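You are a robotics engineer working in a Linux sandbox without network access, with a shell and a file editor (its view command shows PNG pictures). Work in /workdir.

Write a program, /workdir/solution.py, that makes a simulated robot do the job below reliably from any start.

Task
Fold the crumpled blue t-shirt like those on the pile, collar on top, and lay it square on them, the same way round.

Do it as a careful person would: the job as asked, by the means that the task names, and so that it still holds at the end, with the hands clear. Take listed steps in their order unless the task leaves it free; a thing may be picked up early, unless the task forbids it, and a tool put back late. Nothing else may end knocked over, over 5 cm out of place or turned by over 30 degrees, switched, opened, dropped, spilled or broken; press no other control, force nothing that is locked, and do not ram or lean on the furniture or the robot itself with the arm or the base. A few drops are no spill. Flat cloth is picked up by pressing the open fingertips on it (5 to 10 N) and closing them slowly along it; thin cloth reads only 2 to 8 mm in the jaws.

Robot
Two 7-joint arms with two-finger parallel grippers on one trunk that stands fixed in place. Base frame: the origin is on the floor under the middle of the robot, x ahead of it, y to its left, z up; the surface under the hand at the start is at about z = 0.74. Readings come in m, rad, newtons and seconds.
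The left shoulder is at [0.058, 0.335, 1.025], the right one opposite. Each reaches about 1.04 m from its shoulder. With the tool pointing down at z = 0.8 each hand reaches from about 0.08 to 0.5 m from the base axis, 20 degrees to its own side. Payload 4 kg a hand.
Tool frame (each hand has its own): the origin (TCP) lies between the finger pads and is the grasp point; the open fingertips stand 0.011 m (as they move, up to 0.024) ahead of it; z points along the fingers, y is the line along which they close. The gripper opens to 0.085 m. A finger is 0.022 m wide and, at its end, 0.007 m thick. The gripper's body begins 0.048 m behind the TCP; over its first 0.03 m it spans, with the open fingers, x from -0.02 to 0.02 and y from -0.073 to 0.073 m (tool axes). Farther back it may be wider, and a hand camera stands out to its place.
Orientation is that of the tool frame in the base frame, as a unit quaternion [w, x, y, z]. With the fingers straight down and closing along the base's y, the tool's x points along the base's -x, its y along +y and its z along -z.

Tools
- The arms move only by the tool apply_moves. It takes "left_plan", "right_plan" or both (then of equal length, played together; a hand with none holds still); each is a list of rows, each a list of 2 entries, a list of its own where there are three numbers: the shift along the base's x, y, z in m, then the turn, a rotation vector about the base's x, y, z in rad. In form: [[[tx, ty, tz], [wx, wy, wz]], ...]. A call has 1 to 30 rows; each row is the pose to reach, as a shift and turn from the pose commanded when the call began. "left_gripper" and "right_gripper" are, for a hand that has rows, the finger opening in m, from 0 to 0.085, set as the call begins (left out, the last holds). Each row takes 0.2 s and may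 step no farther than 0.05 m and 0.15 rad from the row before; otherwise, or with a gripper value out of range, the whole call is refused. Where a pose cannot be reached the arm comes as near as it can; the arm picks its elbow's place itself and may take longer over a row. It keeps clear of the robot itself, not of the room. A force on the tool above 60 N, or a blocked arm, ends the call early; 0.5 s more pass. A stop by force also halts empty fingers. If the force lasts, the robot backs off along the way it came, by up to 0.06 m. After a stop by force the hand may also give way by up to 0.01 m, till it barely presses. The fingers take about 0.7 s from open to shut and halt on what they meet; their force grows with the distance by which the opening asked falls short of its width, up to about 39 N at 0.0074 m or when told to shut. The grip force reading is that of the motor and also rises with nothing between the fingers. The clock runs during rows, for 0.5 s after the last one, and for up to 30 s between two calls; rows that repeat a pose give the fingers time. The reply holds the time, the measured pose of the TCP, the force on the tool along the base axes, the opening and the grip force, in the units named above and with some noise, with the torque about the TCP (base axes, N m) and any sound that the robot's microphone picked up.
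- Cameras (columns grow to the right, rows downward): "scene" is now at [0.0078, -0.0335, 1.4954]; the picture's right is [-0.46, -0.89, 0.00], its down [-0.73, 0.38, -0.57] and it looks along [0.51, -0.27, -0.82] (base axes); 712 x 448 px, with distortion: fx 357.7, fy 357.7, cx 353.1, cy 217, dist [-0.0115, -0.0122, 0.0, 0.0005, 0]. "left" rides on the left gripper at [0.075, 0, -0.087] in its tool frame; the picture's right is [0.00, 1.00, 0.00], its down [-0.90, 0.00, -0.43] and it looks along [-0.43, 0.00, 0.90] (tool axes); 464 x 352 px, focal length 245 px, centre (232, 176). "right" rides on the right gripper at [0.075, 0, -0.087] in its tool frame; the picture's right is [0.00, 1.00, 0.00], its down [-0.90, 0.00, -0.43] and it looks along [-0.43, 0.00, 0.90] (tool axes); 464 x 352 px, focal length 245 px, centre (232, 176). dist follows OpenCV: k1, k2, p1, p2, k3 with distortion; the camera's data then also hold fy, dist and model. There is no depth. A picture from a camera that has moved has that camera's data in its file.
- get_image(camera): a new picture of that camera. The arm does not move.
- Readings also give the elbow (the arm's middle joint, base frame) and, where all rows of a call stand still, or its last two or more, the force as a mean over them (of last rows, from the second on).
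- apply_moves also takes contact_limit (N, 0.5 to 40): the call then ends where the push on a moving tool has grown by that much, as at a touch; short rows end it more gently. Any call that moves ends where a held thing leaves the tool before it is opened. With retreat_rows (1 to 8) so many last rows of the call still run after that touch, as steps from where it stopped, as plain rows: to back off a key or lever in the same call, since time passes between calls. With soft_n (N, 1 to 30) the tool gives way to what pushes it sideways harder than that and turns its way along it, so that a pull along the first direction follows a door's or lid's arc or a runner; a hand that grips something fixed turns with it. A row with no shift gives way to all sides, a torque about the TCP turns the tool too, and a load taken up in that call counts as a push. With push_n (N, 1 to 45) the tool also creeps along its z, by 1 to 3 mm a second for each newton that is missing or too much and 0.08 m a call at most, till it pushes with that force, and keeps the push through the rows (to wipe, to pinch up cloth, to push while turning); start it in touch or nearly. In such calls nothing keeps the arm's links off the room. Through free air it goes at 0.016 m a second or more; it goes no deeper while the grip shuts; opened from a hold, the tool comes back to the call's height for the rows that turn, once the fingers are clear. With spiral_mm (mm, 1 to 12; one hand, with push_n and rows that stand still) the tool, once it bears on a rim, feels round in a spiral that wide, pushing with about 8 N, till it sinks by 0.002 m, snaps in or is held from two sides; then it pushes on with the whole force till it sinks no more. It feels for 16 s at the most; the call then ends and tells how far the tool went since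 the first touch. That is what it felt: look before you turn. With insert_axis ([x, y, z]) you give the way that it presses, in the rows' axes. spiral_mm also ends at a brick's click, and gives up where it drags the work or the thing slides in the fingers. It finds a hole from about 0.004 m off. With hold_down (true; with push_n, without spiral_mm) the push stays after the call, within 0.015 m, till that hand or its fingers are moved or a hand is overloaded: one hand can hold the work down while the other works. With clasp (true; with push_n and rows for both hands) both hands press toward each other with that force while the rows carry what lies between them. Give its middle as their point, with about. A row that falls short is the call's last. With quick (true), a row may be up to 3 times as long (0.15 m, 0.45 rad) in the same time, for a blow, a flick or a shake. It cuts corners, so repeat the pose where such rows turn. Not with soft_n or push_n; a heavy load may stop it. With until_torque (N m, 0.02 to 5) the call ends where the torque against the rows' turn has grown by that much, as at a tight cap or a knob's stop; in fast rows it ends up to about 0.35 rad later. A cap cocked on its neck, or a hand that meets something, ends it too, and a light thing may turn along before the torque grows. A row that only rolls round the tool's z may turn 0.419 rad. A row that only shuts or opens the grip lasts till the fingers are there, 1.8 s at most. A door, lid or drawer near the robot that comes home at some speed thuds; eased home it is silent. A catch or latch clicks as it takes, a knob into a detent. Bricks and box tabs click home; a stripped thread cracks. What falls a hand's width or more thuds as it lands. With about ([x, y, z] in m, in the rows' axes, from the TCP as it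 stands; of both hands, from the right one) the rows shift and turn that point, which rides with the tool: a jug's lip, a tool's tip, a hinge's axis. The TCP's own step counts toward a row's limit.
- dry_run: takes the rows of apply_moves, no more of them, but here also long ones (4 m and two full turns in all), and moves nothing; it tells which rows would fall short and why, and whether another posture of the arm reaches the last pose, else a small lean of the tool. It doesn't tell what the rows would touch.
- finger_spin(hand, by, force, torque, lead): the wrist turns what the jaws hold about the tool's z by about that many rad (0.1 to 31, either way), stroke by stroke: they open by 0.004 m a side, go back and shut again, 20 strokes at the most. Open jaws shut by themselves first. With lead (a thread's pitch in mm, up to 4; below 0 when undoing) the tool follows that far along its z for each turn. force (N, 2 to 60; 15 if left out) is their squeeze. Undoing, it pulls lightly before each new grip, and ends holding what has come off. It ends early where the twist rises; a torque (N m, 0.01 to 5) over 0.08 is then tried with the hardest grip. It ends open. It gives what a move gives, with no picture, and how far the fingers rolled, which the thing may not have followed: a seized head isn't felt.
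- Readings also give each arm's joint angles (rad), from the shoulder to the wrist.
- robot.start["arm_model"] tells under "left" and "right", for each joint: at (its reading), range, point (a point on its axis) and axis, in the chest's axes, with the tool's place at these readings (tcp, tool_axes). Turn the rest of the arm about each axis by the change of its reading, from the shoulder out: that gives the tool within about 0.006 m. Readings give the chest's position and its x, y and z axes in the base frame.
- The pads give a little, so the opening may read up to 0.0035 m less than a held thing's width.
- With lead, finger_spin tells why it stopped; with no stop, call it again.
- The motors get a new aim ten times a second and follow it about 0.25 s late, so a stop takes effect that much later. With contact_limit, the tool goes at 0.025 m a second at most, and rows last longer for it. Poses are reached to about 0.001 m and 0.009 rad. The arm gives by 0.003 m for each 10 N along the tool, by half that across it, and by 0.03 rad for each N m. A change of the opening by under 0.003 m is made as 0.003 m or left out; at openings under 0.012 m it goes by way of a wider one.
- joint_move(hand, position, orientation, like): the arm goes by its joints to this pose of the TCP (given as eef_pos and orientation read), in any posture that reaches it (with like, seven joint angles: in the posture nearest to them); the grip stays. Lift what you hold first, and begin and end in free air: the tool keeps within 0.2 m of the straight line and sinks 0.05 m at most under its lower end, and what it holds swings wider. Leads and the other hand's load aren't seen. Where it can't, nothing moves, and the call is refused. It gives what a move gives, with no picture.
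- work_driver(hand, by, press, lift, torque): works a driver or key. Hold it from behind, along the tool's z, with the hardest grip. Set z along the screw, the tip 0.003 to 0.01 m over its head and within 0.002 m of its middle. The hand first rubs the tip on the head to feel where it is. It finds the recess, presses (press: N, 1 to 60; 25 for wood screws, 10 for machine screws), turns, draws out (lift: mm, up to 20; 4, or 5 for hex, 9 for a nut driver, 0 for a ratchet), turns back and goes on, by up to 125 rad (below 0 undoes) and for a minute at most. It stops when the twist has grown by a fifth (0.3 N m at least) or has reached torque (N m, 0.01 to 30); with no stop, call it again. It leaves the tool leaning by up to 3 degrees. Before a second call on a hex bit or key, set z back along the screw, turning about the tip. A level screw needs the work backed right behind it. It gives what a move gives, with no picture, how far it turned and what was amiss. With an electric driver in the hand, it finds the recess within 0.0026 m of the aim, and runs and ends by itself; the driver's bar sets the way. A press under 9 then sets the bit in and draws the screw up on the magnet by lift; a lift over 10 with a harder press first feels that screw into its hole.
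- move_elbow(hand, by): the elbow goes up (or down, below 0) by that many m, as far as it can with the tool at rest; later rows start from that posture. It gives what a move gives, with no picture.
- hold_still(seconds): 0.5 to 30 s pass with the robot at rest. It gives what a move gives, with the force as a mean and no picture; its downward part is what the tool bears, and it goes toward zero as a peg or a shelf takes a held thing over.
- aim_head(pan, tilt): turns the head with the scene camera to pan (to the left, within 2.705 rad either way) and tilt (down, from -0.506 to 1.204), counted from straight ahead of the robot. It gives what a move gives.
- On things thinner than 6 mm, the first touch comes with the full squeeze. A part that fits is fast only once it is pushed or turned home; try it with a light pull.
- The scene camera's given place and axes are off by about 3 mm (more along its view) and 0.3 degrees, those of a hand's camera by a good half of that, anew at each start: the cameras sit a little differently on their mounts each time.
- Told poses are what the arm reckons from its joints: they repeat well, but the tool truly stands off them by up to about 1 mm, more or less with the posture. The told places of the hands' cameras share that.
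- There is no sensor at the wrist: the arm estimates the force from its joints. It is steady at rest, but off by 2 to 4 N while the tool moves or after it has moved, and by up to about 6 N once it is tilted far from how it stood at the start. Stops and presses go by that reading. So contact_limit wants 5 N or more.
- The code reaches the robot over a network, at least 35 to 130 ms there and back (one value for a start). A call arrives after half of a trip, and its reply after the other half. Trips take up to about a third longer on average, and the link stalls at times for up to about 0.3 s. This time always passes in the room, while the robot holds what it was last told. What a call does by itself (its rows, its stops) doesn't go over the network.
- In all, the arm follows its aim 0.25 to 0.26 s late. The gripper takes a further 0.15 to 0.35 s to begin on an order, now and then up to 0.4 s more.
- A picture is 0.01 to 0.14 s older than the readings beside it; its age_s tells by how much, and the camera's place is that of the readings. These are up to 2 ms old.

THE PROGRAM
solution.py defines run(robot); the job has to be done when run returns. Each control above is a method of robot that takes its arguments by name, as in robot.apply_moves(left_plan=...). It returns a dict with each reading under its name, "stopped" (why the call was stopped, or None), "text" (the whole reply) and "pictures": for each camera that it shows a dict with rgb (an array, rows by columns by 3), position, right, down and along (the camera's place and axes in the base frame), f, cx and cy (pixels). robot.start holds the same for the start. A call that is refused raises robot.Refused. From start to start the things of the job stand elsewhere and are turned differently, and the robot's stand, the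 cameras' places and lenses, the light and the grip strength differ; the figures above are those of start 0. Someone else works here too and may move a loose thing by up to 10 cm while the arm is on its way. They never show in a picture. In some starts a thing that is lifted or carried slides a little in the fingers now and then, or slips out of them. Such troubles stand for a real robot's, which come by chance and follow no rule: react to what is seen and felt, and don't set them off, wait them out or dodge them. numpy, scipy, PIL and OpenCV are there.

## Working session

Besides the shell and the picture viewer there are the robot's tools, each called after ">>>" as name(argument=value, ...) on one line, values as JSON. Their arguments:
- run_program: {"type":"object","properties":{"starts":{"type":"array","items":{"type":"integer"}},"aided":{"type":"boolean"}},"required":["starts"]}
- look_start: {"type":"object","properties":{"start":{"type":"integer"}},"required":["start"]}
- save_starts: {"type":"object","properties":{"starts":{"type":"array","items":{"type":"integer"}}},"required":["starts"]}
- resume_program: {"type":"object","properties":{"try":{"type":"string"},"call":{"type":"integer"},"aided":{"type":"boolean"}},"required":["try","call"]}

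Start 0 reads:
time_s: 0.0
left_eef_pos: [0.4949, 0.2237, 1.0237]
left_orientation: [0.0, 0.0, 1.0, 0.0]
left_force: [0.0, 0.0, 0.0]
left_ft_torque: [0.0, 0.0, 0.0]
left_width: 0.0852
left_grip_force: 0.1
left_joint angles: [-0.297, 0.476, -0.833, 1.475, 0.354, 1.347, 2.583]
left_elbow: [0.2379, 0.3921, 1.401]
right_eef_pos: [0.488, -0.2392, 1.0196]
right_orientation: [0.001, 0.0, 1.0, 0.0]
right_force: [0.0, 0.0, 0.0]
right_ft_torque: [0.0, 0.0, 0.0]
right_width: 0.0852
right_grip_force: 0.1
right_joint angles: [-0.456, 0.538, -1.07, 1.517, 0.478, 1.37, 2.491]
right_elbow: [0.245, -0.431, 1.3891]
chest position: [-0.0, -0.0002, 1.0249]
chest axes: [[1.0, -0.0002, 0.0], [0.0002, 1.0, 0.0], [0.0, 0.0, 1.0]]
head pan, tilt: [-0.483, 0.96]
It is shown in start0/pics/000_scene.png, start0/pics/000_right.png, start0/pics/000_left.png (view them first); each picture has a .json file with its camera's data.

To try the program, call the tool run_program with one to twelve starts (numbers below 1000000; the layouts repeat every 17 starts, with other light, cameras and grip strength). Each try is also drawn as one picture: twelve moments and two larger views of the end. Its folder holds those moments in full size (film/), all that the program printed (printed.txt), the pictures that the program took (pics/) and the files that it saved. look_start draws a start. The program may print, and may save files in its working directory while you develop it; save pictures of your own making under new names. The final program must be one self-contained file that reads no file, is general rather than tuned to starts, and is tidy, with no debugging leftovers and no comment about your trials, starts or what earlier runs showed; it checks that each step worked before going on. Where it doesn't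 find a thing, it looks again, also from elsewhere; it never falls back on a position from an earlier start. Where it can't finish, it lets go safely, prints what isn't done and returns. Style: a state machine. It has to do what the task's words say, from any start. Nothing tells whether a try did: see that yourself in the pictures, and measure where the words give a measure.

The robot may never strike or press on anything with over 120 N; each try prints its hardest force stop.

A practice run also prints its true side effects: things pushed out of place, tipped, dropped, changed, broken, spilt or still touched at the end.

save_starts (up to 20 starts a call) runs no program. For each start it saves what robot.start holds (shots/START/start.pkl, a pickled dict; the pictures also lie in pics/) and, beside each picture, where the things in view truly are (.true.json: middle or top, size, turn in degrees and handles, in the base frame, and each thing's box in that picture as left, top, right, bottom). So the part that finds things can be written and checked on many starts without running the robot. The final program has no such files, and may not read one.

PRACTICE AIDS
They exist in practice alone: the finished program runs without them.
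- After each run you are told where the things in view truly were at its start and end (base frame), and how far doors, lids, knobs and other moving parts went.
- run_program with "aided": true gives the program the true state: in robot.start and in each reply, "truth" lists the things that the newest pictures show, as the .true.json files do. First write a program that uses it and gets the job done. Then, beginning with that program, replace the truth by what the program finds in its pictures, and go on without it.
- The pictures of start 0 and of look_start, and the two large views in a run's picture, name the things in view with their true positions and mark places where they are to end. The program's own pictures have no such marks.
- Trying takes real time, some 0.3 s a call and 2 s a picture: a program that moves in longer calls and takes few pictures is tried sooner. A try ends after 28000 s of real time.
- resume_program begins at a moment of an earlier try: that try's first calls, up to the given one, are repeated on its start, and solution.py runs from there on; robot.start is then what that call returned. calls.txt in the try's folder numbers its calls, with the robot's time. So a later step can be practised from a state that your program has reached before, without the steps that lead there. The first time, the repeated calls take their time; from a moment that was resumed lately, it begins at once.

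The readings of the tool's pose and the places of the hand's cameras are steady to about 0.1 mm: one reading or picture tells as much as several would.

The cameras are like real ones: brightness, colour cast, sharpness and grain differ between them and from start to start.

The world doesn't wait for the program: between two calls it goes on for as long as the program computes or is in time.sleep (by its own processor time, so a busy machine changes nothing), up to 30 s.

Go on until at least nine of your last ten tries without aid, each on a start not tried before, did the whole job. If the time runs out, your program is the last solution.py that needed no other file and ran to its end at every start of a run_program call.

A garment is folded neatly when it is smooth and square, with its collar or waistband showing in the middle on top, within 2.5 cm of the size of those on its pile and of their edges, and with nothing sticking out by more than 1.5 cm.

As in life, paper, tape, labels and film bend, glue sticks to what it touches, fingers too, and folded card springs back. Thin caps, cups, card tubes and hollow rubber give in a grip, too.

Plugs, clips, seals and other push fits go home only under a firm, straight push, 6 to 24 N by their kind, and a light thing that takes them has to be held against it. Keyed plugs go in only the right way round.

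```bash
cd /workdir; ls -laR . | head -50; cat start0/pics/*.json; nproc; free -g; python3 -V; pip list 2>/dev/null
```

```text
.:
total 16
drwxr-xr-x  4 agent agent 4096 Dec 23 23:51 .
drwxr-xr-x 22 root  root  4096 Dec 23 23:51 ..
drwxr-xr-x  2 agent agent 4096 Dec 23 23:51 pics
drwxr-xr-x  3 agent agent 4096 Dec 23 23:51 start0

./pics:
total 8
drwxr-xr-x 2 agent agent 4096 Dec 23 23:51 .
drwxr-xr-x 4 agent agent 4096 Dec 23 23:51 ..

./start0:
total 12
drwxr-xr-x 3 agent agent 4096 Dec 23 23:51 .
drwxr-xr-x 4 agent agent 4096 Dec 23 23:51 ..
drwxr-xr-x 2 agent agent 4096 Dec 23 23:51 pics

./start0/pics:
total 856
drwxr-xr-x 2 agent agent   4096 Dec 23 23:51 .
drwxr-xr-x 3 agent agent   4096 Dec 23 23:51 ..
-rw-r--r-- 1 agent agent    195 Jan  1  1970 000_left.json
-rw-r--r-- 1 agent agent 175362 Jan  1  1970 000_left.png
-rw-r--r-- 1 agent agent    195 Jan  1  1970 000_right.json
-rw-r--r-- 1 agent agent 254357 Jan  1  1970 000_right.png
-rw-r--r-- 1 agent agent    275 Jan  1  1970 000_scene.json
-rw-r--r-- 1 agent agent 419770 Jan  1  1970 000_scene.png
{"position": [0.4203, 0.2237, 1.1108], "right": [-0.0017, 1.0, 0.0003], "down": [0.9021, 0.0014, 0.4314], "along": [0.4314, 0.0011, -0.9021], "f": 245.3, "cx": 232.0, "cy": 176.0, "age_s": 0.036}{"position": [0.411, -0.2402, 1.1066], "right": [-0.0012, 1.0, 0.0001], "down": [0.9013, 0.0011, 0.4331], "along": [0.4331, 0.0006, -0.9013], "f": 245.3, "cx": 232.0, "cy": 176.0, "age_s": 0.028}{"position": [0.0078, -0.0335, 1.4954], "right": [-0.4649, -0.8854, 0.0], "down": [-0.7256, 0.3809, -0.5731], "along": [0.5074, -0.2664, -0.8195], "f": 357.7, "cx": 353.1, "cy": 217.0, "fy": 357.7, "dist": [-0.0115, -0.0122, 0.0, 0.0005, 0], "model": "radial", "age_s": 0.05}2
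               total        used        free      shared  buff/cache   available
Mem:               3           0           3           0           0           3
Swap:              0           0           0
Python 3.13.15
```

View /workdir/start0/pics/000_scene.png

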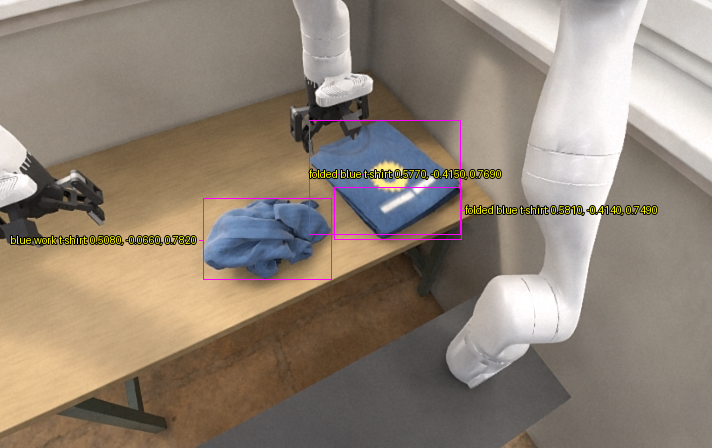

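View /workdir/start0/pics/000_right.png

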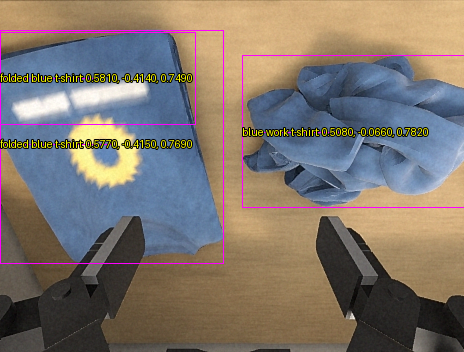

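View /workdir/start0/pics/000_left.png

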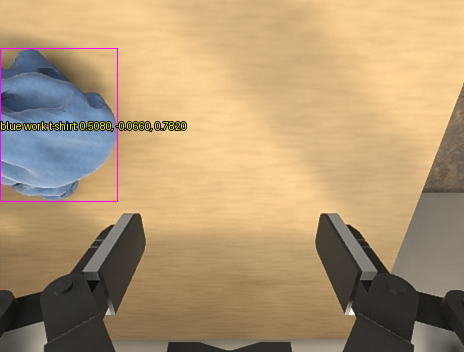

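>>> save_starts(starts=[0,1,2,3,4,5,6,7,8,9,10,11,12,13,14,15,16,17,18,19])

```text
shots/0: start.pkl, pics/000_scene.true.json, pics/000_right.true.json, pics/000_left.true.json
shots/1: start.pkl, pics/000_scene.true.json, pics/000_right.true.json, pics/000_left.true.json
shots/2: start.pkl, pics/000_scene.true.json, pics/000_right.true.json, pics/000_left.true.json
shots/3: start.pkl, pics/000_scene.true.json, pics/000_right.true.json, pics/000_left.true.json
shots/4: start.pkl, pics/000_scene.true.json, pics/000_right.true.json, pics/000_left.true.json
shots/5: start.pkl, pics/000_scene.true.json, pics/000_right.true.json, pics/000_left.true.json
shots/6: start.pkl, pics/000_scene.true.json, pics/000_right.true.json, pics/000_left.true.json
shots/7: start.pkl, pics/000_scene.true.json, pics/000_right.true.json, pics/000_left.true.json
shots/8: start.pkl, pics/000_scene.true.json, pics/000_right.true.json, pics/000_left.true.json
shots/9: start.pkl, pics/000_scene.true.json, pics/000_right.true.json, pics/000_left.true.json
shots/10: start.pkl, pics/000_scene.true.json, pics/000_right.true.json, pics/000_left.true.json
shots/11: start.pkl, pics/000_scene.true.json, pics/000_right.true.json, pics/000_left.true.json
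shots/12: start.pkl, pics/000_scene.true.json, pics/000_right.true.json, pics/000_left.true.json
shots/13: start.pkl, pics/000_scene.true.json, pics/000_right.true.json, pics/000_left.true.json
shots/14: start.pkl, pics/000_scene.true.json, pics/000_right.true.json, pics/000_left.true.json
shots/15: start.pkl, pics/000_scene.true.json, pics/000_right.true.json, pics/000_left.true.json
shots/16: start.pkl, pics/000_scene.true.json, pics/000_right.true.json, pics/000_left.true.json
shots/17: start.pkl, pics/000_scene.true.json, pics/000_right.true.json, pics/000_left.true.json
shots/18: start.pkl, pics/000_scene.true.json, pics/000_right.true.json, pics/000_left.true.json
shots/19: start.pkl, pics/000_scene.true.json, pics/000_right.true.json, pics/000_left.true.json
```

```bash
cd /workdir; python3 -c "
import numpy, scipy, cv2, PIL; print(numpy.__version__, scipy.__version__, cv2.__version__, PIL.__version__)"; python3 -c "help('modules')" 2>/dev/null | head -120; which gcc g++ cc clang; ls -R shots | head -30
```

```text
2.3.5 1.16.1 4.12.0 12.3.0

Please wait a moment while I gather a list of all available modules...

OpenGL              _stat               fcntl               readline
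PIL                 _statistics         filecmp             reprlib
__future__          _string             fileinput           resource
__hello__           _strptime           fnmatch             rlcompleter
__phello__          _struct             fractions           robot_link
_abc                _suggestions        fsspec              runpy
_aix_support        _symtable           ftplib              sched
_android_support    _sysconfig          functools           scipy
_apple_support      _sysconfigdata__linux_x86_64-linux-gnu gc                  secrets
_ast                _testbuffer         genericpath         select
_asyncio            _testcapi           getopt              selectors
_bisect             _testclinic         getpass             shelve
_blake2             _testclinic_limited gettext             shlex
_bz2                _testexternalinspection glfw                shutil
_codecs             _testimportmultiple glob                signal
_codecs_cn          _testinternalcapi   graphlib            site
_codecs_hk          _testlimitedcapi    grp                 smtplib
_codecs_iso2022     _testmultiphase     gzip                socket
_codecs_jp          _testsinglephase    hashlib             socketserver
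_codecs_kr          _thread             heapq               sqlite3
_codecs_tw          _threading_local    hmac                sre_compile
_collections        _tokenize           html                sre_constants
_collections_abc    _tracemalloc        http                sre_parse
_colorize           _typing             idlelib             ssl
_compat_pickle      _uuid               imaplib             stat
_compression        _warnings           importlib           statistics
_contextvars        _weakref            importlib_resources string
_csv                _weakrefset         inspect             stringprep
_ctypes             _xxtestfuzz         io                  struct
_ctypes_test        _zoneinfo           ipaddress           subprocess
_curses             abc                 itertools           symtable
_curses_panel       absl                json                sys
_datetime           antigravity         keyword             sysconfig
_dbm                argparse            linecache           syslog
_decimal            array               locale              tabnanny
_elementtree        ast                 logging             tarfile
_functools          asyncio             lzma                tempfile
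_gdbm               atexit              mailbox             termios
_hashlib            base64              marshal             test
_heapq              bdb                 math                textwrap
_imp                binascii            mimetypes           this
_interpchannels     bisect              mmap                threading
_interpqueues       builtins            modulefinder        time
_interpreters       bz2                 mujoco              timeit
_io                 cProfile            multiprocessing     tkinter
_ios_support        calendar            netrc               token
_json               cmath               ntpath              tokenize
_locale             cmd                 nturl2path          tomllib
_lsprof             code                numbers             trace
_lzma               codecs              numpy               traceback
_markupbase         codeop              opcode              tracemalloc
_md5                collections         operator            tty
_multibytecodec     colorsys            optparse            turtle
_multiprocessing    compileall          os                  turtledemo
_opcode             concurrent          pathlib             types
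_opcode_metadata    configparser        pdb                 typing
_operator           contextlib          pickle              typing_extensions
_osx_support        contextvars         pickletools         unicodedata
_pickle             copy                pkgutil             unittest
_posixshmem         copyreg             platform            urllib
_posixsubprocess    csv                 plistlib            uuid
_py_abc             ctypes              poplib              venv
_pydatetime         curses              posix               warnings
_pydecimal          cv2                 posixpath           wave
_pyio               dataclasses         pprint              weakref
_pylong             datetime            profile             webbrowser
_pyrepl             dbm                 pstats              wsgiref
_queue              decimal             pty                 xml
_random             difflib             pwd                 xmlrpc
_sha1               dis                 py_compile          xxlimited
_sha2               doctest             pyclbr              xxlimited_35
_sha3               email               pydoc               xxsubtype
_signal             encodings           pydoc_data          zipapp
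_sitebuiltins       ensurepip           pyexpat             zipfile
_socket             enum                queue               zipimport
_sqlite3            errno               quopri              zipp
_sre                etils               random              zlib
_ssl                faulthandler        re                  zoneinfo

Enter any module name to get more help.  Or, type "modules spam" to search
for modules whose name or summary contain the string "spam".

shots:
0
1
10
11
12
13
14
15
16
17
18
19
2
3
4
5
6
7
8
9

shots/0:
pics
start.pkl

shots/0/pics:
000_left.json
000_left.png
000_left.true.jsonwhich: no gcc in (/usr/local/sbin:/usr/local/bin:/usr/sbin:/usr/bin:/sbin:/bin)
which: no g++ in (/usr/local/sbin:/usr/local/bin:/usr/sbin:/usr/bin:/sbin:/bin)
which: no cc in (/usr/local/sbin:/usr/local/bin:/usr/sbin:/usr/bin:/sbin:/bin)
which: no clang in (/usr/local/sbin:/usr/local/bin:/usr/sbin:/usr/bin:/sbin:/bin)
```

```bash
cd /workdir; cat shots/0/pics/000_scene.true.json; echo; python3 -c "
import pickle
d=pickle.load(open('shots/0/start.pkl','rb'))
for k,v in d.items():
    if k=='pictures':
        for c,p in v.items(): print(c,{a:(b if a!='rgb' else b.shape) for a,b in p.items()})
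    else: print(k,':',v)
"
python3 -c "
import cv2,numpy as np
for j in range(3):
    ims=[cv2.imread(f'shots/{i}/pics/000_scene.png') for i in range(j*6,j*6+6)]
    for i,im in enumerate(ims): cv2.putText(im,str(j*6+i),(5,25),0,1,(0,0,255),2)
    cv2.imwrite(f'/tmp/m{j}.png',np.vstack([np.hstack(ims[k:k+2]) for k in (0,2,4)]))
"
for i in $(seq 0 19); do python3 -c "
import json
d=json.load(open('shots/$i/pics/000_scene.true.json'))
print($i,d)"; done
```

```text
{"time_s": 0.0, "things": [{"name": "blue work t-shirt", "centre": [0.508, -0.066, 0.782], "corners": [[0.641, -0.079, 0.749], [0.475, 0.075, 0.808], [0.423, -0.137, 0.742], [0.555, -0.223, 0.742]], "top_z": 0.864, "own_corners": [[0.439, -0.111, 0.741], [0.535, -0.095, 0.799], [0.455, -0.18, 0.741], [0.476, -0.05, 0.741]], "lies_open": 0.14, "neck": [0.515, -0.151, 0.742], "box": [203, 198, 331, 279]}, {"name": "folded blue t-shirt", "centre": [0.577, -0.415, 0.769], "size": [0.286, 0.372, 0.02], "yaw": -79.0, "tilt": 0, "foot_top_z": [0.76, 0.779], "box": [309, 120, 460, 234]}, {"name": "folded blue t-shirt", "centre": [0.581, -0.414, 0.749], "size": [0.286, 0.372, 0.02], "yaw": -82.0, "tilt": 0, "foot_top_z": [0.736, 0.762], "box": [334, 187, 461, 239]}]}
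stopped : None
text : time_s: 0.0
left_eef_pos: [0.4949, 0.2237, 1.0237]
left_orientation: [0.0, 0.0, 1.0, 0.0]
left_force: [0.0, 0.0, 0.0]
left_ft_torque: [0.0, 0.0, 0.0]
left_width: 0.0852
left_grip_force: 0.1
left_joint angles: [-0.297, 0.476, -0.833, 1.475, 0.354, 1.347, 2.583]
left_elbow: [0.2379, 0.3921, 1.401]
right_eef_pos: [0.488, -0.2392, 1.0196]
right_orientation: [0.001, 0.0, 1.0, 0.0]
right_force: [0.0, 0.0, 0.0]
right_ft_torque: [0.0, 0.0, 0.0]
right_width: 0.0852
right_grip_force: 0.1
right_joint angles: [-0.456, 0.538, -1.07, 1.517, 0.478, 1.37, 2.491]
right_elbow: [0.245, -0.431, 1.3891]
chest position: [-0.0, -0.0002, 1.0249]
chest axes: [[1.0, -0.0002, 0.0], [0.0002, 1.0, 0.0], [0.0, 0.0, 1.0]]
head pan, tilt: [-0.483, 0.96]
time_s : 0.0
left_eef_pos : [0.4949, 0.2237, 1.0237]
left_orientation : [0.0, 0.0, 1.0, 0.0]
left_force : [0.0, 0.0, 0.0]
left_ft_torque : [0.0, 0.0, 0.0]
left_width : 0.0852
left_grip_force : 0.1
left_joint angles : [-0.297, 0.476, -0.833, 1.475, 0.354, 1.347, 2.583]
left_elbow : [0.2379, 0.3921, 1.401]
right_eef_pos : [0.488, -0.2392, 1.0196]
right_orientation : [0.001, 0.0, 1.0, 0.0]
right_force : [0.0, 0.0, 0.0]
right_ft_torque : [0.0, 0.0, 0.0]
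right_width : 0.0852
right_grip_force : 0.1
right_joint angles : [-0.456, 0.538, -1.07, 1.517, 0.478, 1.37, 2.491]
right_elbow : [0.245, -0.431, 1.3891]
chest position : [-0.0, -0.0002, 1.0249]
chest axes : [[1.0, -0.0002, 0.0], [0.0002, 1.0, 0.0], [0.0, 0.0, 1.0]]
head pan, tilt : [-0.483, 0.96]
scene {'position': array([ 0.0078, -0.0335,  1.4954]), 'right': array([-0.4649, -0.8854,  0.    ]), 'down': array([-0.7256,  0.3809, -0.5731]), 'along': array([ 0.5074, -0.2664, -0.8195]), 'f': 357.7, 'cx': 353.1, 'cy': 217.0, 'fy': 357.7, 'dist': array([-0.0115, -0.0122,  0.    ,  0.0005,  0.    ]), 'model': 'radial', 'age_s': 0.05, 'rgb': (448, 712, 3)}
right {'position': array([ 0.411 , -0.2402,  1.1066]), 'right': array([-1.2e-03,  1.0e+00,  1.0e-04]), 'down': array([0.9013, 0.0011, 0.4331]), 'along': array([ 4.331e-01,  6.000e-04, -9.013e-01]), 'f': 245.3, 'cx': 232.0, 'cy': 176.0, 'age_s': 0.028, 'rgb': (352, 464, 3)}
left {'position': array([0.4203, 0.2237, 1.1108]), 'right': array([-1.7e-03,  1.0e+00,  3.0e-04]), 'down': array([0.9021, 0.0014, 0.4314]), 'along': array([ 0.4314,  0.0011, -0.9021]), 'f': 245.3, 'cx': 232.0, 'cy': 176.0, 'age_s': 0.036, 'rgb': (352, 464, 3)}
arm_model : {'left': {'at': [-0.2974, 0.47647, -0.83322, 1.47498, 0.355, 1.34705, 2.58239], 'range': [[-3.05433, 3.05433], [-2.19911, 2.19911], [-3.05433, 3.05433], [0.03491, 2.53073], [-3.05433, 3.05433], [-2.04204, 2.04204], [-3.05433, 3.05433]], 'point': [[0.06, 0.33, -0.1284], [0.0584, 0.3351, 0.0], [0.1488, 0.3695, 0.1869], [0.2383, 0.3925, 0.376], [0.4079, 0.2794, 0.3319], [0.4953, 0.2244, 0.3084], [0.4952, 0.2242, 0.141]], 'axis': [[0.0, 0.0, -1.0], [-0.2931, 0.9561, 0.0], [0.4386, 0.1345, 0.8886], [0.4317, 0.8357, -0.3395], [0.8266, -0.5172, -0.222], [0.5303, 0.8478, -0.0007], [-0.0005, -0.0005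, -1.0]], 'slides': [False, False, False, False, False, False, False], 'tcp': [0.4951, 0.2241, -0.0011], 'tool_axes': [[-1.0, -0.0002, 0.0005], [-0.0002, 1.0, -0.0005], [-0.0005, -0.0005, -1.0]]}, 'right': {'at': [-0.45553, 0.53826, -1.06954, 1.51669, 0.47752, 1.36939, 2.49128], 'range': [[-3.05433, 3.05433], [-2.19911, 2.19911], [-3.05433, 3.05433], [0.03491, 2.53073], [-3.05433, 3.05433], [-2.04204, 2.04204], [-3.05433, 3.05433]], 'point': [[0.06, -0.33, -0.1284], [0.0576, -0.3348, 0.0], [0.1517, -0.388, 0.1806], [0.2456, -0.4306, 0.3641], [0.4052, -0.3022, 0.3254], [0.4878, -0.2392, 0.3043], [0.4878, -0.2391, 0.1368]], 'axis': [[0.0, 0.0, 1.0], [0.44, 0.898, 0.0], [-0.4604, 0.2256, -0.8586], [-0.4647, 0.7628, 0.4496], [-0.7802, -0.5929, 0.1995], [-0.6052, 0.7961, -0.0008], [-0.001, 0.0003, 1.0]], 'slides': [False, False, False, False, False, False, False], 'tcp': [0.488, -0.2392, -0.0052], 'tool_axes': [[-1.0, 0.0003, -0.001], [0.0003, 1.0, -0.0003], [0.001, -0.0003, -1.0]]}}
0 {'time_s': 0.0, 'things': [{'name': 'blue work t-shirt', 'centre': [0.508, -0.066, 0.782], 'corners': [[0.641, -0.079, 0.749], [0.475, 0.075, 0.808], [0.423, -0.137, 0.742], [0.555, -0.223, 0.742]], 'top_z': 0.864, 'own_corners': [[0.439, -0.111, 0.741], [0.535, -0.095, 0.799], [0.455, -0.18, 0.741], [0.476, -0.05, 0.741]], 'lies_open': 0.14, 'neck': [0.515, -0.151, 0.742], 'box': [203, 198, 331, 279]}, {'name': 'folded blue t-shirt', 'centre': [0.577, -0.415, 0.769], 'size': [0.286, 0.372, 0.02], 'yaw': -79.0, 'tilt': 0, 'foot_top_z': [0.76, 0.779], 'box': [309, 120, 460, 234]}, {'name': 'folded blue t-shirt', 'centre': [0.581, -0.414, 0.749], 'size': [0.286, 0.372, 0.02], 'yaw': -82.0, 'tilt': 0, 'foot_top_z': [0.736, 0.762], 'box': [334, 187, 461, 239]}]}
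1 {'time_s': 0.0, 'things': [{'name': 'blue work t-shirt', 'centre': [0.431, -0.024, 0.782], 'corners': [[0.563, -0.048, 0.749], [0.409, 0.119, 0.808], [0.34, -0.089, 0.742], [0.465, -0.184, 0.742]], 'top_z': 0.864, 'own_corners': [[0.358, -0.064, 0.741], [0.455, -0.055, 0.799], [0.369, -0.134, 0.741], [0.4, -0.006, 0.741]], 'lies_open': 0.14, 'neck': [0.431, -0.11, 0.742], 'box': [277, 190, 391, 262]}, {'name': 'folded blue t-shirt', 'centre': [0.459, -0.383, 0.769], 'size': [0.286, 0.372, 0.02], 'yaw': -86.0, 'tilt': 0, 'foot_top_z': [0.76, 0.779], 'box': [397, 151, 531, 264]}, {'name': 'folded blue t-shirt', 'centre': [0.464, -0.387, 0.749], 'size': [0.286, 0.372, 0.02], 'yaw': -89.0, 'tilt': 0, 'foot_top_z': [0.736, 0.762], 'box': [411, 208, 529, 266]}]}
2 {'time_s': 0.0, 'things': [{'name': 'blue work t-shirt', 'centre': [0.401, 0.097, 0.782], 'corners': [[0.517, 0.03, 0.749], [0.429, 0.239, 0.808], [0.294, 0.067, 0.742], [0.38, -0.065, 0.742]], 'top_z': 0.864, 'own_corners': [[0.319, 0.085, 0.741], [0.414, 0.06, 0.799], [0.306, 0.015, 0.741], [0.378, 0.125, 0.741]], 'lies_open': 0.14, 'neck': [0.372, 0.017, 0.742], 'box': [315, 176, 422, 269]}, {'name': 'folded blue t-shirt', 'centre': [0.448, -0.233, 0.769], 'size': [0.286, 0.372, 0.02], 'yaw': -100.0, 'tilt': 0, 'foot_top_z': [0.76, 0.779], 'box': [422, 176, 556, 323]}, {'name': 'folded blue t-shirt', 'centre': [0.451, -0.242, 0.749], 'size': [0.286, 0.372, 0.02], 'yaw': -103.0, 'tilt': 0, 'foot_top_z': [0.736, 0.762], 'box': [420, 222, 556, 328]}]}
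3 {'time_s': 0.0, 'things': [{'name': 'blue work t-shirt', 'centre': [0.56, -0.129, 0.782], 'corners': [[0.689, -0.093, 0.749], [0.478, -0.01, 0.808], [0.507, -0.227, 0.742], [0.661, -0.258, 0.742]], 'top_z': 0.864, 'own_corners': [[0.512, -0.197, 0.741], [0.596, -0.146, 0.799], [0.553, -0.255, 0.741], [0.525, -0.127, 0.741]], 'lies_open': 0.14, 'neck': [0.598, -0.206, 0.742], 'box': [242, 209, 330, 280]}, {'name': 'folded blue t-shirt', 'centre': [0.731, -0.449, 0.769], 'size': [0.286, 0.372, 0.02], 'yaw': -93.0, 'tilt': 0, 'foot_top_z': [0.76, 0.779], 'box': [305, 140, 408, 219]}, {'name': 'folded blue t-shirt', 'centre': [0.736, -0.461, 0.749], 'size': [0.286, 0.372, 0.02], 'yaw': -96.0, 'tilt': 0, 'foot_top_z': [0.736, 0.762], 'box': [318, 192, 409, 223]}]}
4 {'time_s': 0.0, 'things': [{'name': 'blue work t-shirt', 'centre': [0.536, -0.216, 0.782], 'corners': [[0.67, -0.217, 0.749], [0.489, -0.08, 0.808], [0.459, -0.297, 0.742], [0.599, -0.368, 0.742]], 'top_z': 0.864, 'own_corners': [[0.472, -0.269, 0.741], [0.566, -0.243, 0.799], [0.496, -0.335, 0.741], [0.503, -0.205, 0.741]], 'lies_open': 0.14, 'neck': [0.552, -0.301, 0.742], 'box': [248, 204, 364, 282]}, {'name': 'folded blue t-shirt', 'centre': [0.616, -0.595, 0.769], 'size': [0.286, 0.372, 0.02], 'yaw': -84.0, 'tilt': 0, 'foot_top_z': [0.76, 0.779], 'box': [345, 127, 489, 228]}, {'name': 'folded blue t-shirt', 'centre': [0.621, -0.597, 0.749], 'size': [0.286, 0.372, 0.02], 'yaw': -87.0, 'tilt': 0, 'foot_top_z': [0.736, 0.762], 'box': [352, 170, 490, 234]}]}
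5 {'time_s': 0.0, 'things': [{'name': 'blue work t-shirt', 'centre': [0.458, -0.447, 0.782], 'corners': [[0.57, -0.52, 0.749], [0.492, -0.307, 0.808], [0.349, -0.472, 0.742], [0.429, -0.608, 0.742]], 'top_z': 0.864, 'own_corners': [[0.375, -0.456, 0.741], [0.469, -0.485, 0.799], [0.359, -0.525, 0.741], [0.436, -0.419, 0.741]], 'lies_open': 0.14, 'neck': [0.425, -0.526, 0.742], 'box': [352, 234, 454, 297]}, {'name': 'folded blue t-shirt', 'centre': [0.494, -0.84, 0.769], 'size': [0.286, 0.372, 0.02], 'yaw': -88.0, 'tilt': 0, 'foot_top_z': [0.76, 0.779], 'box': [433, 178, 560, 239]}, {'name': 'folded blue t-shirt', 'centre': [0.5, -0.847, 0.749], 'size': [0.286, 0.372, 0.02], 'yaw': -91.0, 'tilt': 0, 'foot_top_z': [0.736, 0.762], 'box': [434, 204, 560, 243]}]}
6 {'time_s': 0.0, 'things': [{'name': 'blue work t-shirt', 'centre': [0.393, 0.118, 0.782], 'corners': [[0.517, 0.066, 0.749], [0.403, 0.262, 0.808], [0.291, 0.074, 0.742], [0.393, -0.046, 0.742]], 'top_z': 0.864, 'own_corners': [[0.314, 0.094, 0.741], [0.41, 0.082, 0.799], [0.31, 0.024, 0.741], [0.367, 0.141, 0.741]], 'lies_open': 0.14, 'neck': [0.375, 0.034, 0.742], 'box': [313, 163, 446, 272]}, {'name': 'folded blue t-shirt', 'centre': [0.495, -0.314, 0.769], 'size': [0.286, 0.372, 0.02], 'yaw': -91.0, 'tilt': 0, 'foot_top_z': [0.76, 0.779], 'box': [505, 165, 653, 339]}, {'name': 'folded blue t-shirt', 'centre': [0.5, -0.324, 0.749], 'size': [0.286, 0.372, 0.02], 'yaw': -93.0, 'tilt': 0, 'foot_top_z': [0.736, 0.762], 'box': [502, 235, 643, 347]}]}
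7 {'time_s': 0.0, 'things': [{'name': 'blue work t-shirt', 'centre': [0.561, -0.313, 0.782], 'corners': [[0.694, -0.319, 0.749], [0.52, -0.174, 0.808], [0.48, -0.389, 0.742], [0.616, -0.467, 0.742]], 'top_z': 0.864, 'own_corners': [[0.494, -0.362, 0.741], [0.589, -0.34, 0.799], [0.514, -0.43, 0.741], [0.528, -0.299, 0.741]], 'lies_open': 0.14, 'neck': [0.572, -0.398, 0.742], 'box': [296, 195, 388, 255]}, {'name': 'folded blue t-shirt', 'centre': [0.606, -0.66, 0.769], 'size': [0.286, 0.372, 0.02], 'yaw': -91.0, 'tilt': 0, 'foot_top_z': [0.76, 0.779], 'box': [367, 140, 489, 222]}, {'name': 'folded blue t-shirt', 'centre': [0.612, -0.67, 0.749], 'size': [0.286, 0.372, 0.02], 'yaw': -94.0, 'tilt': 0, 'foot_top_z': [0.736, 0.762], 'box': [374, 174, 489, 227]}]}
8 {'time_s': 0.0, 'things': [{'name': 'blue work t-shirt', 'centre': [0.493, -0.332, 0.782], 'corners': [[0.621, -0.37, 0.749], [0.486, -0.188, 0.808], [0.396, -0.388, 0.742], [0.511, -0.495, 0.742]], 'top_z': 0.864, 'own_corners': [[0.416, -0.364, 0.741], [0.514, -0.366, 0.799], [0.421, -0.435, 0.741], [0.464, -0.312, 0.741]], 'lies_open': 0.14, 'neck': [0.484, -0.418, 0.742], 'box': [316, 188, 420, 253]}]}
9 {'time_s': 0.0, 'things': [{'name': 'blue work t-shirt', 'centre': [0.372, -0.434, 0.782], 'corners': [[0.5, -0.42, 0.741], [0.327, -0.297, 0.808], [0.294, -0.513, 0.742], [0.433, -0.586, 0.742]], 'top_z': 0.864, 'own_corners': [[0.307, -0.485, 0.741], [0.401, -0.461, 0.799], [0.33, -0.552, 0.741], [0.339, -0.422, 0.741]], 'lies_open': 0.14, 'neck': [0.387, -0.519, 0.742], 'box': [325, 198, 416, 275]}, {'name': 'folded blue t-shirt', 'centre': [0.514, -0.774, 0.769], 'size': [0.286, 0.372, 0.02], 'yaw': -82.0, 'tilt': 0, 'foot_top_z': [0.76, 0.779], 'box': [355, 114, 419, 192]}, {'name': 'folded blue t-shirt', 'centre':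 [0.519, -0.773, 0.749], 'size': [0.286, 0.372, 0.02], 'yaw': -84.0, 'tilt': 0, 'foot_top_z': [0.736, 0.762], 'box': [357, 156, 421, 198]}]}
10 {'time_s': 0.0, 'things': [{'name': 'blue work t-shirt', 'centre': [0.584, -0.244, 0.782], 'corners': [[0.717, -0.248, 0.749], [0.54, -0.106, 0.808], [0.504, -0.322, 0.742], [0.642, -0.397, 0.742]], 'top_z': 0.864, 'own_corners': [[0.518, -0.294, 0.741], [0.612, -0.271, 0.799], [0.539, -0.362, 0.741], [0.55, -0.231, 0.741]], 'lies_open': 0.14, 'neck': [0.597, -0.329, 0.742], 'box': [285, 194, 394, 261]}, {'name': 'folded blue t-shirt', 'centre': [0.637, -0.656, 0.769], 'size': [0.286, 0.372, 0.02], 'yaw': -87.0, 'tilt': 0, 'foot_top_z': [0.76, 0.779], 'box': [393, 129, 533, 223]}, {'name': 'folded blue t-shirt', 'centre': [0.642, -0.661, 0.749], 'size': [0.286, 0.372, 0.02], 'yaw': -90.0, 'tilt': 0, 'foot_top_z': [0.736, 0.762], 'box': [397, 162, 531, 227]}]}
11 {'time_s': 0.0, 'things': [{'name': 'blue work t-shirt', 'centre': [0.425, -0.253, 0.782], 'corners': [[0.558, -0.259, 0.749], [0.384, -0.114, 0.808], [0.344, -0.329, 0.742], [0.48, -0.407, 0.742]], 'top_z': 0.864, 'own_corners': [[0.358, -0.302, 0.741], [0.453, -0.28, 0.799], [0.378, -0.369, 0.741], [0.392, -0.239, 0.741]], 'lies_open': 0.14, 'neck': [0.436, -0.338, 0.742], 'box': [227, 229, 326, 315]}, {'name': 'folded blue t-shirt', 'centre': [0.571, -0.662, 0.769], 'size': [0.286, 0.372, 0.02], 'yaw': -89.0, 'tilt': 0, 'foot_top_z': [0.76, 0.779], 'box': [283, 134, 387, 215]}, {'name': 'folded blue t-shirt', 'centre': [0.577, -0.669, 0.749], 'size': [0.286, 0.372, 0.02], 'yaw': -91.0, 'tilt': 0, 'foot_top_z': [0.736, 0.762], 'box': [291, 177, 388, 220]}]}
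12 {'time_s': 0.0, 'things': [{'name': 'blue work t-shirt', 'centre': [0.407, -0.006, 0.782], 'corners': [[0.534, -0.048, 0.749], [0.406, 0.139, 0.808], [0.309, -0.057, 0.742], [0.419, -0.169, 0.742]], 'top_z': 0.864, 'own_corners': [[0.33, -0.035, 0.741], [0.427, -0.04, 0.799], [0.331, -0.106, 0.741], [0.379, 0.016, 0.741]], 'lies_open': 0.14, 'neck': [0.396, -0.091, 0.742], 'box': [270, 188, 389, 261]}, {'name': 'folded blue t-shirt', 'centre': [0.569, -0.401, 0.769], 'size': [0.286, 0.372, 0.02], 'yaw': -92.0, 'tilt': 0, 'foot_top_z': [0.76, 0.779], 'box': [403, 121, 524, 217]}, {'name': 'folded blue t-shirt', 'centre': [0.574, -0.412, 0.749], 'size': [0.286, 0.372, 0.02], 'yaw': -94.0, 'tilt': 0, 'foot_top_z': [0.736, 0.762], 'box': [413, 172, 521, 221]}]}
13 {'time_s': 0.0, 'things': [{'name': 'blue work t-shirt', 'centre': [0.551, -0.231, 0.782], 'corners': [[0.682, -0.256, 0.749], [0.53, -0.088, 0.808], [0.46, -0.295, 0.742], [0.584, -0.391, 0.742]], 'top_z': 0.864, 'own_corners': [[0.478, -0.27, 0.741], [0.575, -0.262, 0.799], [0.488, -0.34, 0.741], [0.52, -0.213, 0.741]], 'lies_open': 0.14, 'neck': [0.55, -0.317, 0.742], 'box': [260, 137, 373, 206]}, {'name': 'folded blue t-shirt', 'centre': [0.663, -0.61, 0.769], 'size': [0.286, 0.372, 0.02], 'yaw': -95.0, 'tilt': 0, 'foot_top_z': [0.76, 0.779], 'box': [350, 56, 480, 148]}, {'name': 'folded blue t-shirt', 'centre': [0.667, -0.625, 0.749], 'size': [0.286, 0.372, 0.02], 'yaw': -97.0, 'tilt': 0, 'foot_top_z': [0.736, 0.762], 'box': [358, 95, 479, 153]}]}
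14 {'time_s': 0.0, 'things': [{'name': 'blue work t-shirt', 'centre': [0.536, -0.19, 0.782], 'corners': [[0.661, -0.238, 0.749], [0.54, -0.046, 0.808], [0.435, -0.237, 0.742], [0.541, -0.354, 0.742]], 'top_z': 0.864, 'own_corners': [[0.457, -0.216, 0.741], [0.554, -0.225, 0.799], [0.456, -0.287, 0.741], [0.509, -0.167, 0.741]], 'lies_open': 0.14, 'neck': [0.52, -0.274, 0.742], 'box': [213, 254, 326, 325]}, {'name': 'folded blue t-shirt', 'centre': [0.598, -0.564, 0.769], 'size': [0.286, 0.372, 0.02], 'yaw': -97.0, 'tilt': 0, 'foot_top_z': [0.76, 0.779], 'box': [303, 180, 420, 265]}]}
15 {'time_s': 0.0, 'things': [{'name': 'blue work t-shirt', 'centre': [0.596, 0.064, 0.782], 'corners': [[0.728, 0.085, 0.749], [0.528, 0.192, 0.808], [0.532, -0.027, 0.742], [0.681, -0.076, 0.742]], 'top_z': 0.864, 'own_corners': [[0.54, 0.003, 0.741], [0.629, 0.043, 0.799], [0.574, -0.059, 0.741], [0.561, 0.071, 0.741]], 'lies_open': 0.14, 'neck': [0.624, -0.017, 0.742], 'box': [303, 193, 416, 261]}, {'name': 'folded blue t-shirt', 'centre': [0.627, -0.384, 0.769], 'size': [0.286, 0.372, 0.02], 'yaw': -92.0, 'tilt': 0, 'foot_top_z': [0.76, 0.779], 'box': [471, 186, 601, 299]}]}
16 {'time_s': 0.0, 'things': [{'name': 'blue work t-shirt', 'centre': [0.336, -0.244, 0.782], 'corners': [[0.469, -0.259, 0.749], [0.304, -0.104, 0.808], [0.251, -0.316, 0.742], [0.383, -0.401, 0.742]], 'top_z': 0.864, 'own_corners': [[0.266, -0.289, 0.741], [0.363, -0.273, 0.799], [0.283, -0.358, 0.741], [0.304, -0.229, 0.741]], 'lies_open': 0.14, 'neck': [0.342, -0.33, 0.742], 'box': [277, 184, 376, 263]}, {'name': 'folded blue t-shirt', 'centre': [0.475, -0.558, 0.769], 'size': [0.286, 0.372, 0.02], 'yaw': -100.0, 'tilt': 0, 'foot_top_z': [0.76, 0.779], 'box': [317, 97, 409, 194]}, {'name': 'folded blue t-shirt',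 'centre': [0.477, -0.567, 0.749], 'size': [0.286, 0.372, 0.02], 'yaw': -102.0, 'tilt': 0, 'foot_top_z': [0.736, 0.762], 'box': [338, 158, 414, 198]}]}
17 {'time_s': 0.0, 'things': [{'name': 'blue work t-shirt', 'centre': [0.508, -0.066, 0.782], 'corners': [[0.641, -0.079, 0.749], [0.475, 0.075, 0.808], [0.423, -0.137, 0.742], [0.555, -0.223, 0.742]], 'top_z': 0.864, 'own_corners': [[0.439, -0.111, 0.741], [0.535, -0.095, 0.799], [0.455, -0.18, 0.741], [0.476, -0.05, 0.741]], 'lies_open': 0.14, 'neck': [0.515, -0.151, 0.742], 'box': [319, 187, 443, 261]}, {'name': 'folded blue t-shirt', 'centre': [0.577, -0.415, 0.769], 'size': [0.286, 0.372, 0.02], 'yaw': -79.0, 'tilt': 0, 'foot_top_z': [0.76, 0.779], 'box': [447, 150, 602, 269]}, {'name': 'folded blue t-shirt', 'centre': [0.581, -0.414, 0.749], 'size': [0.286, 0.372, 0.02], 'yaw': -82.0, 'tilt': 0, 'foot_top_z': [0.736, 0.762], 'box': [456, 194, 599, 273]}]}
18 {'time_s': 0.0, 'things': [{'name': 'blue work t-shirt', 'centre': [0.431, -0.024, 0.782], 'corners': [[0.563, -0.048, 0.749], [0.409, 0.119, 0.808], [0.34, -0.089, 0.742], [0.465, -0.184, 0.742]], 'top_z': 0.864, 'own_corners': [[0.358, -0.064, 0.741], [0.455, -0.055, 0.799], [0.369, -0.134, 0.741], [0.4, -0.006, 0.741]], 'lies_open': 0.14, 'neck': [0.431, -0.11, 0.742], 'box': [295, 194, 410, 266]}, {'name': 'folded blue t-shirt', 'centre': [0.459, -0.383, 0.769], 'size': [0.286, 0.372, 0.02], 'yaw': -86.0, 'tilt': 0, 'foot_top_z': [0.76, 0.779], 'box': [423, 166, 560, 281]}, {'name': 'folded blue t-shirt', 'centre': [0.464, -0.387, 0.749], 'size': [0.286, 0.372, 0.02], 'yaw': -89.0, 'tilt': 0, 'foot_top_z': [0.736, 0.762], 'box': [434, 221, 557, 285]}]}
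19 {'time_s': 0.0, 'things': [{'name': 'blue work t-shirt', 'centre': [0.401, 0.097, 0.782], 'corners': [[0.517, 0.03, 0.749], [0.429, 0.239, 0.808], [0.294, 0.067, 0.742], [0.38, -0.065, 0.742]], 'top_z': 0.864, 'own_corners': [[0.319, 0.085, 0.741], [0.414, 0.06, 0.799], [0.306, 0.015, 0.741], [0.378, 0.125, 0.741]], 'lies_open': 0.14, 'neck': [0.372, 0.017, 0.742], 'box': [304, 180, 415, 270]}, {'name': 'folded blue t-shirt', 'centre': [0.448, -0.233, 0.769], 'size': [0.286, 0.372, 0.02], 'yaw': -100.0, 'tilt': 0, 'foot_top_z': [0.76, 0.779], 'box': [415, 174, 546, 316]}, {'name': 'folded blue t-shirt', 'centre': [0.451, -0.242, 0.749], 'size': [0.286, 0.372, 0.02], 'yaw': -103.0, 'tilt': 0, 'foot_top_z': [0.736, 0.762], 'box': [414, 215, 546, 323]}]}
```

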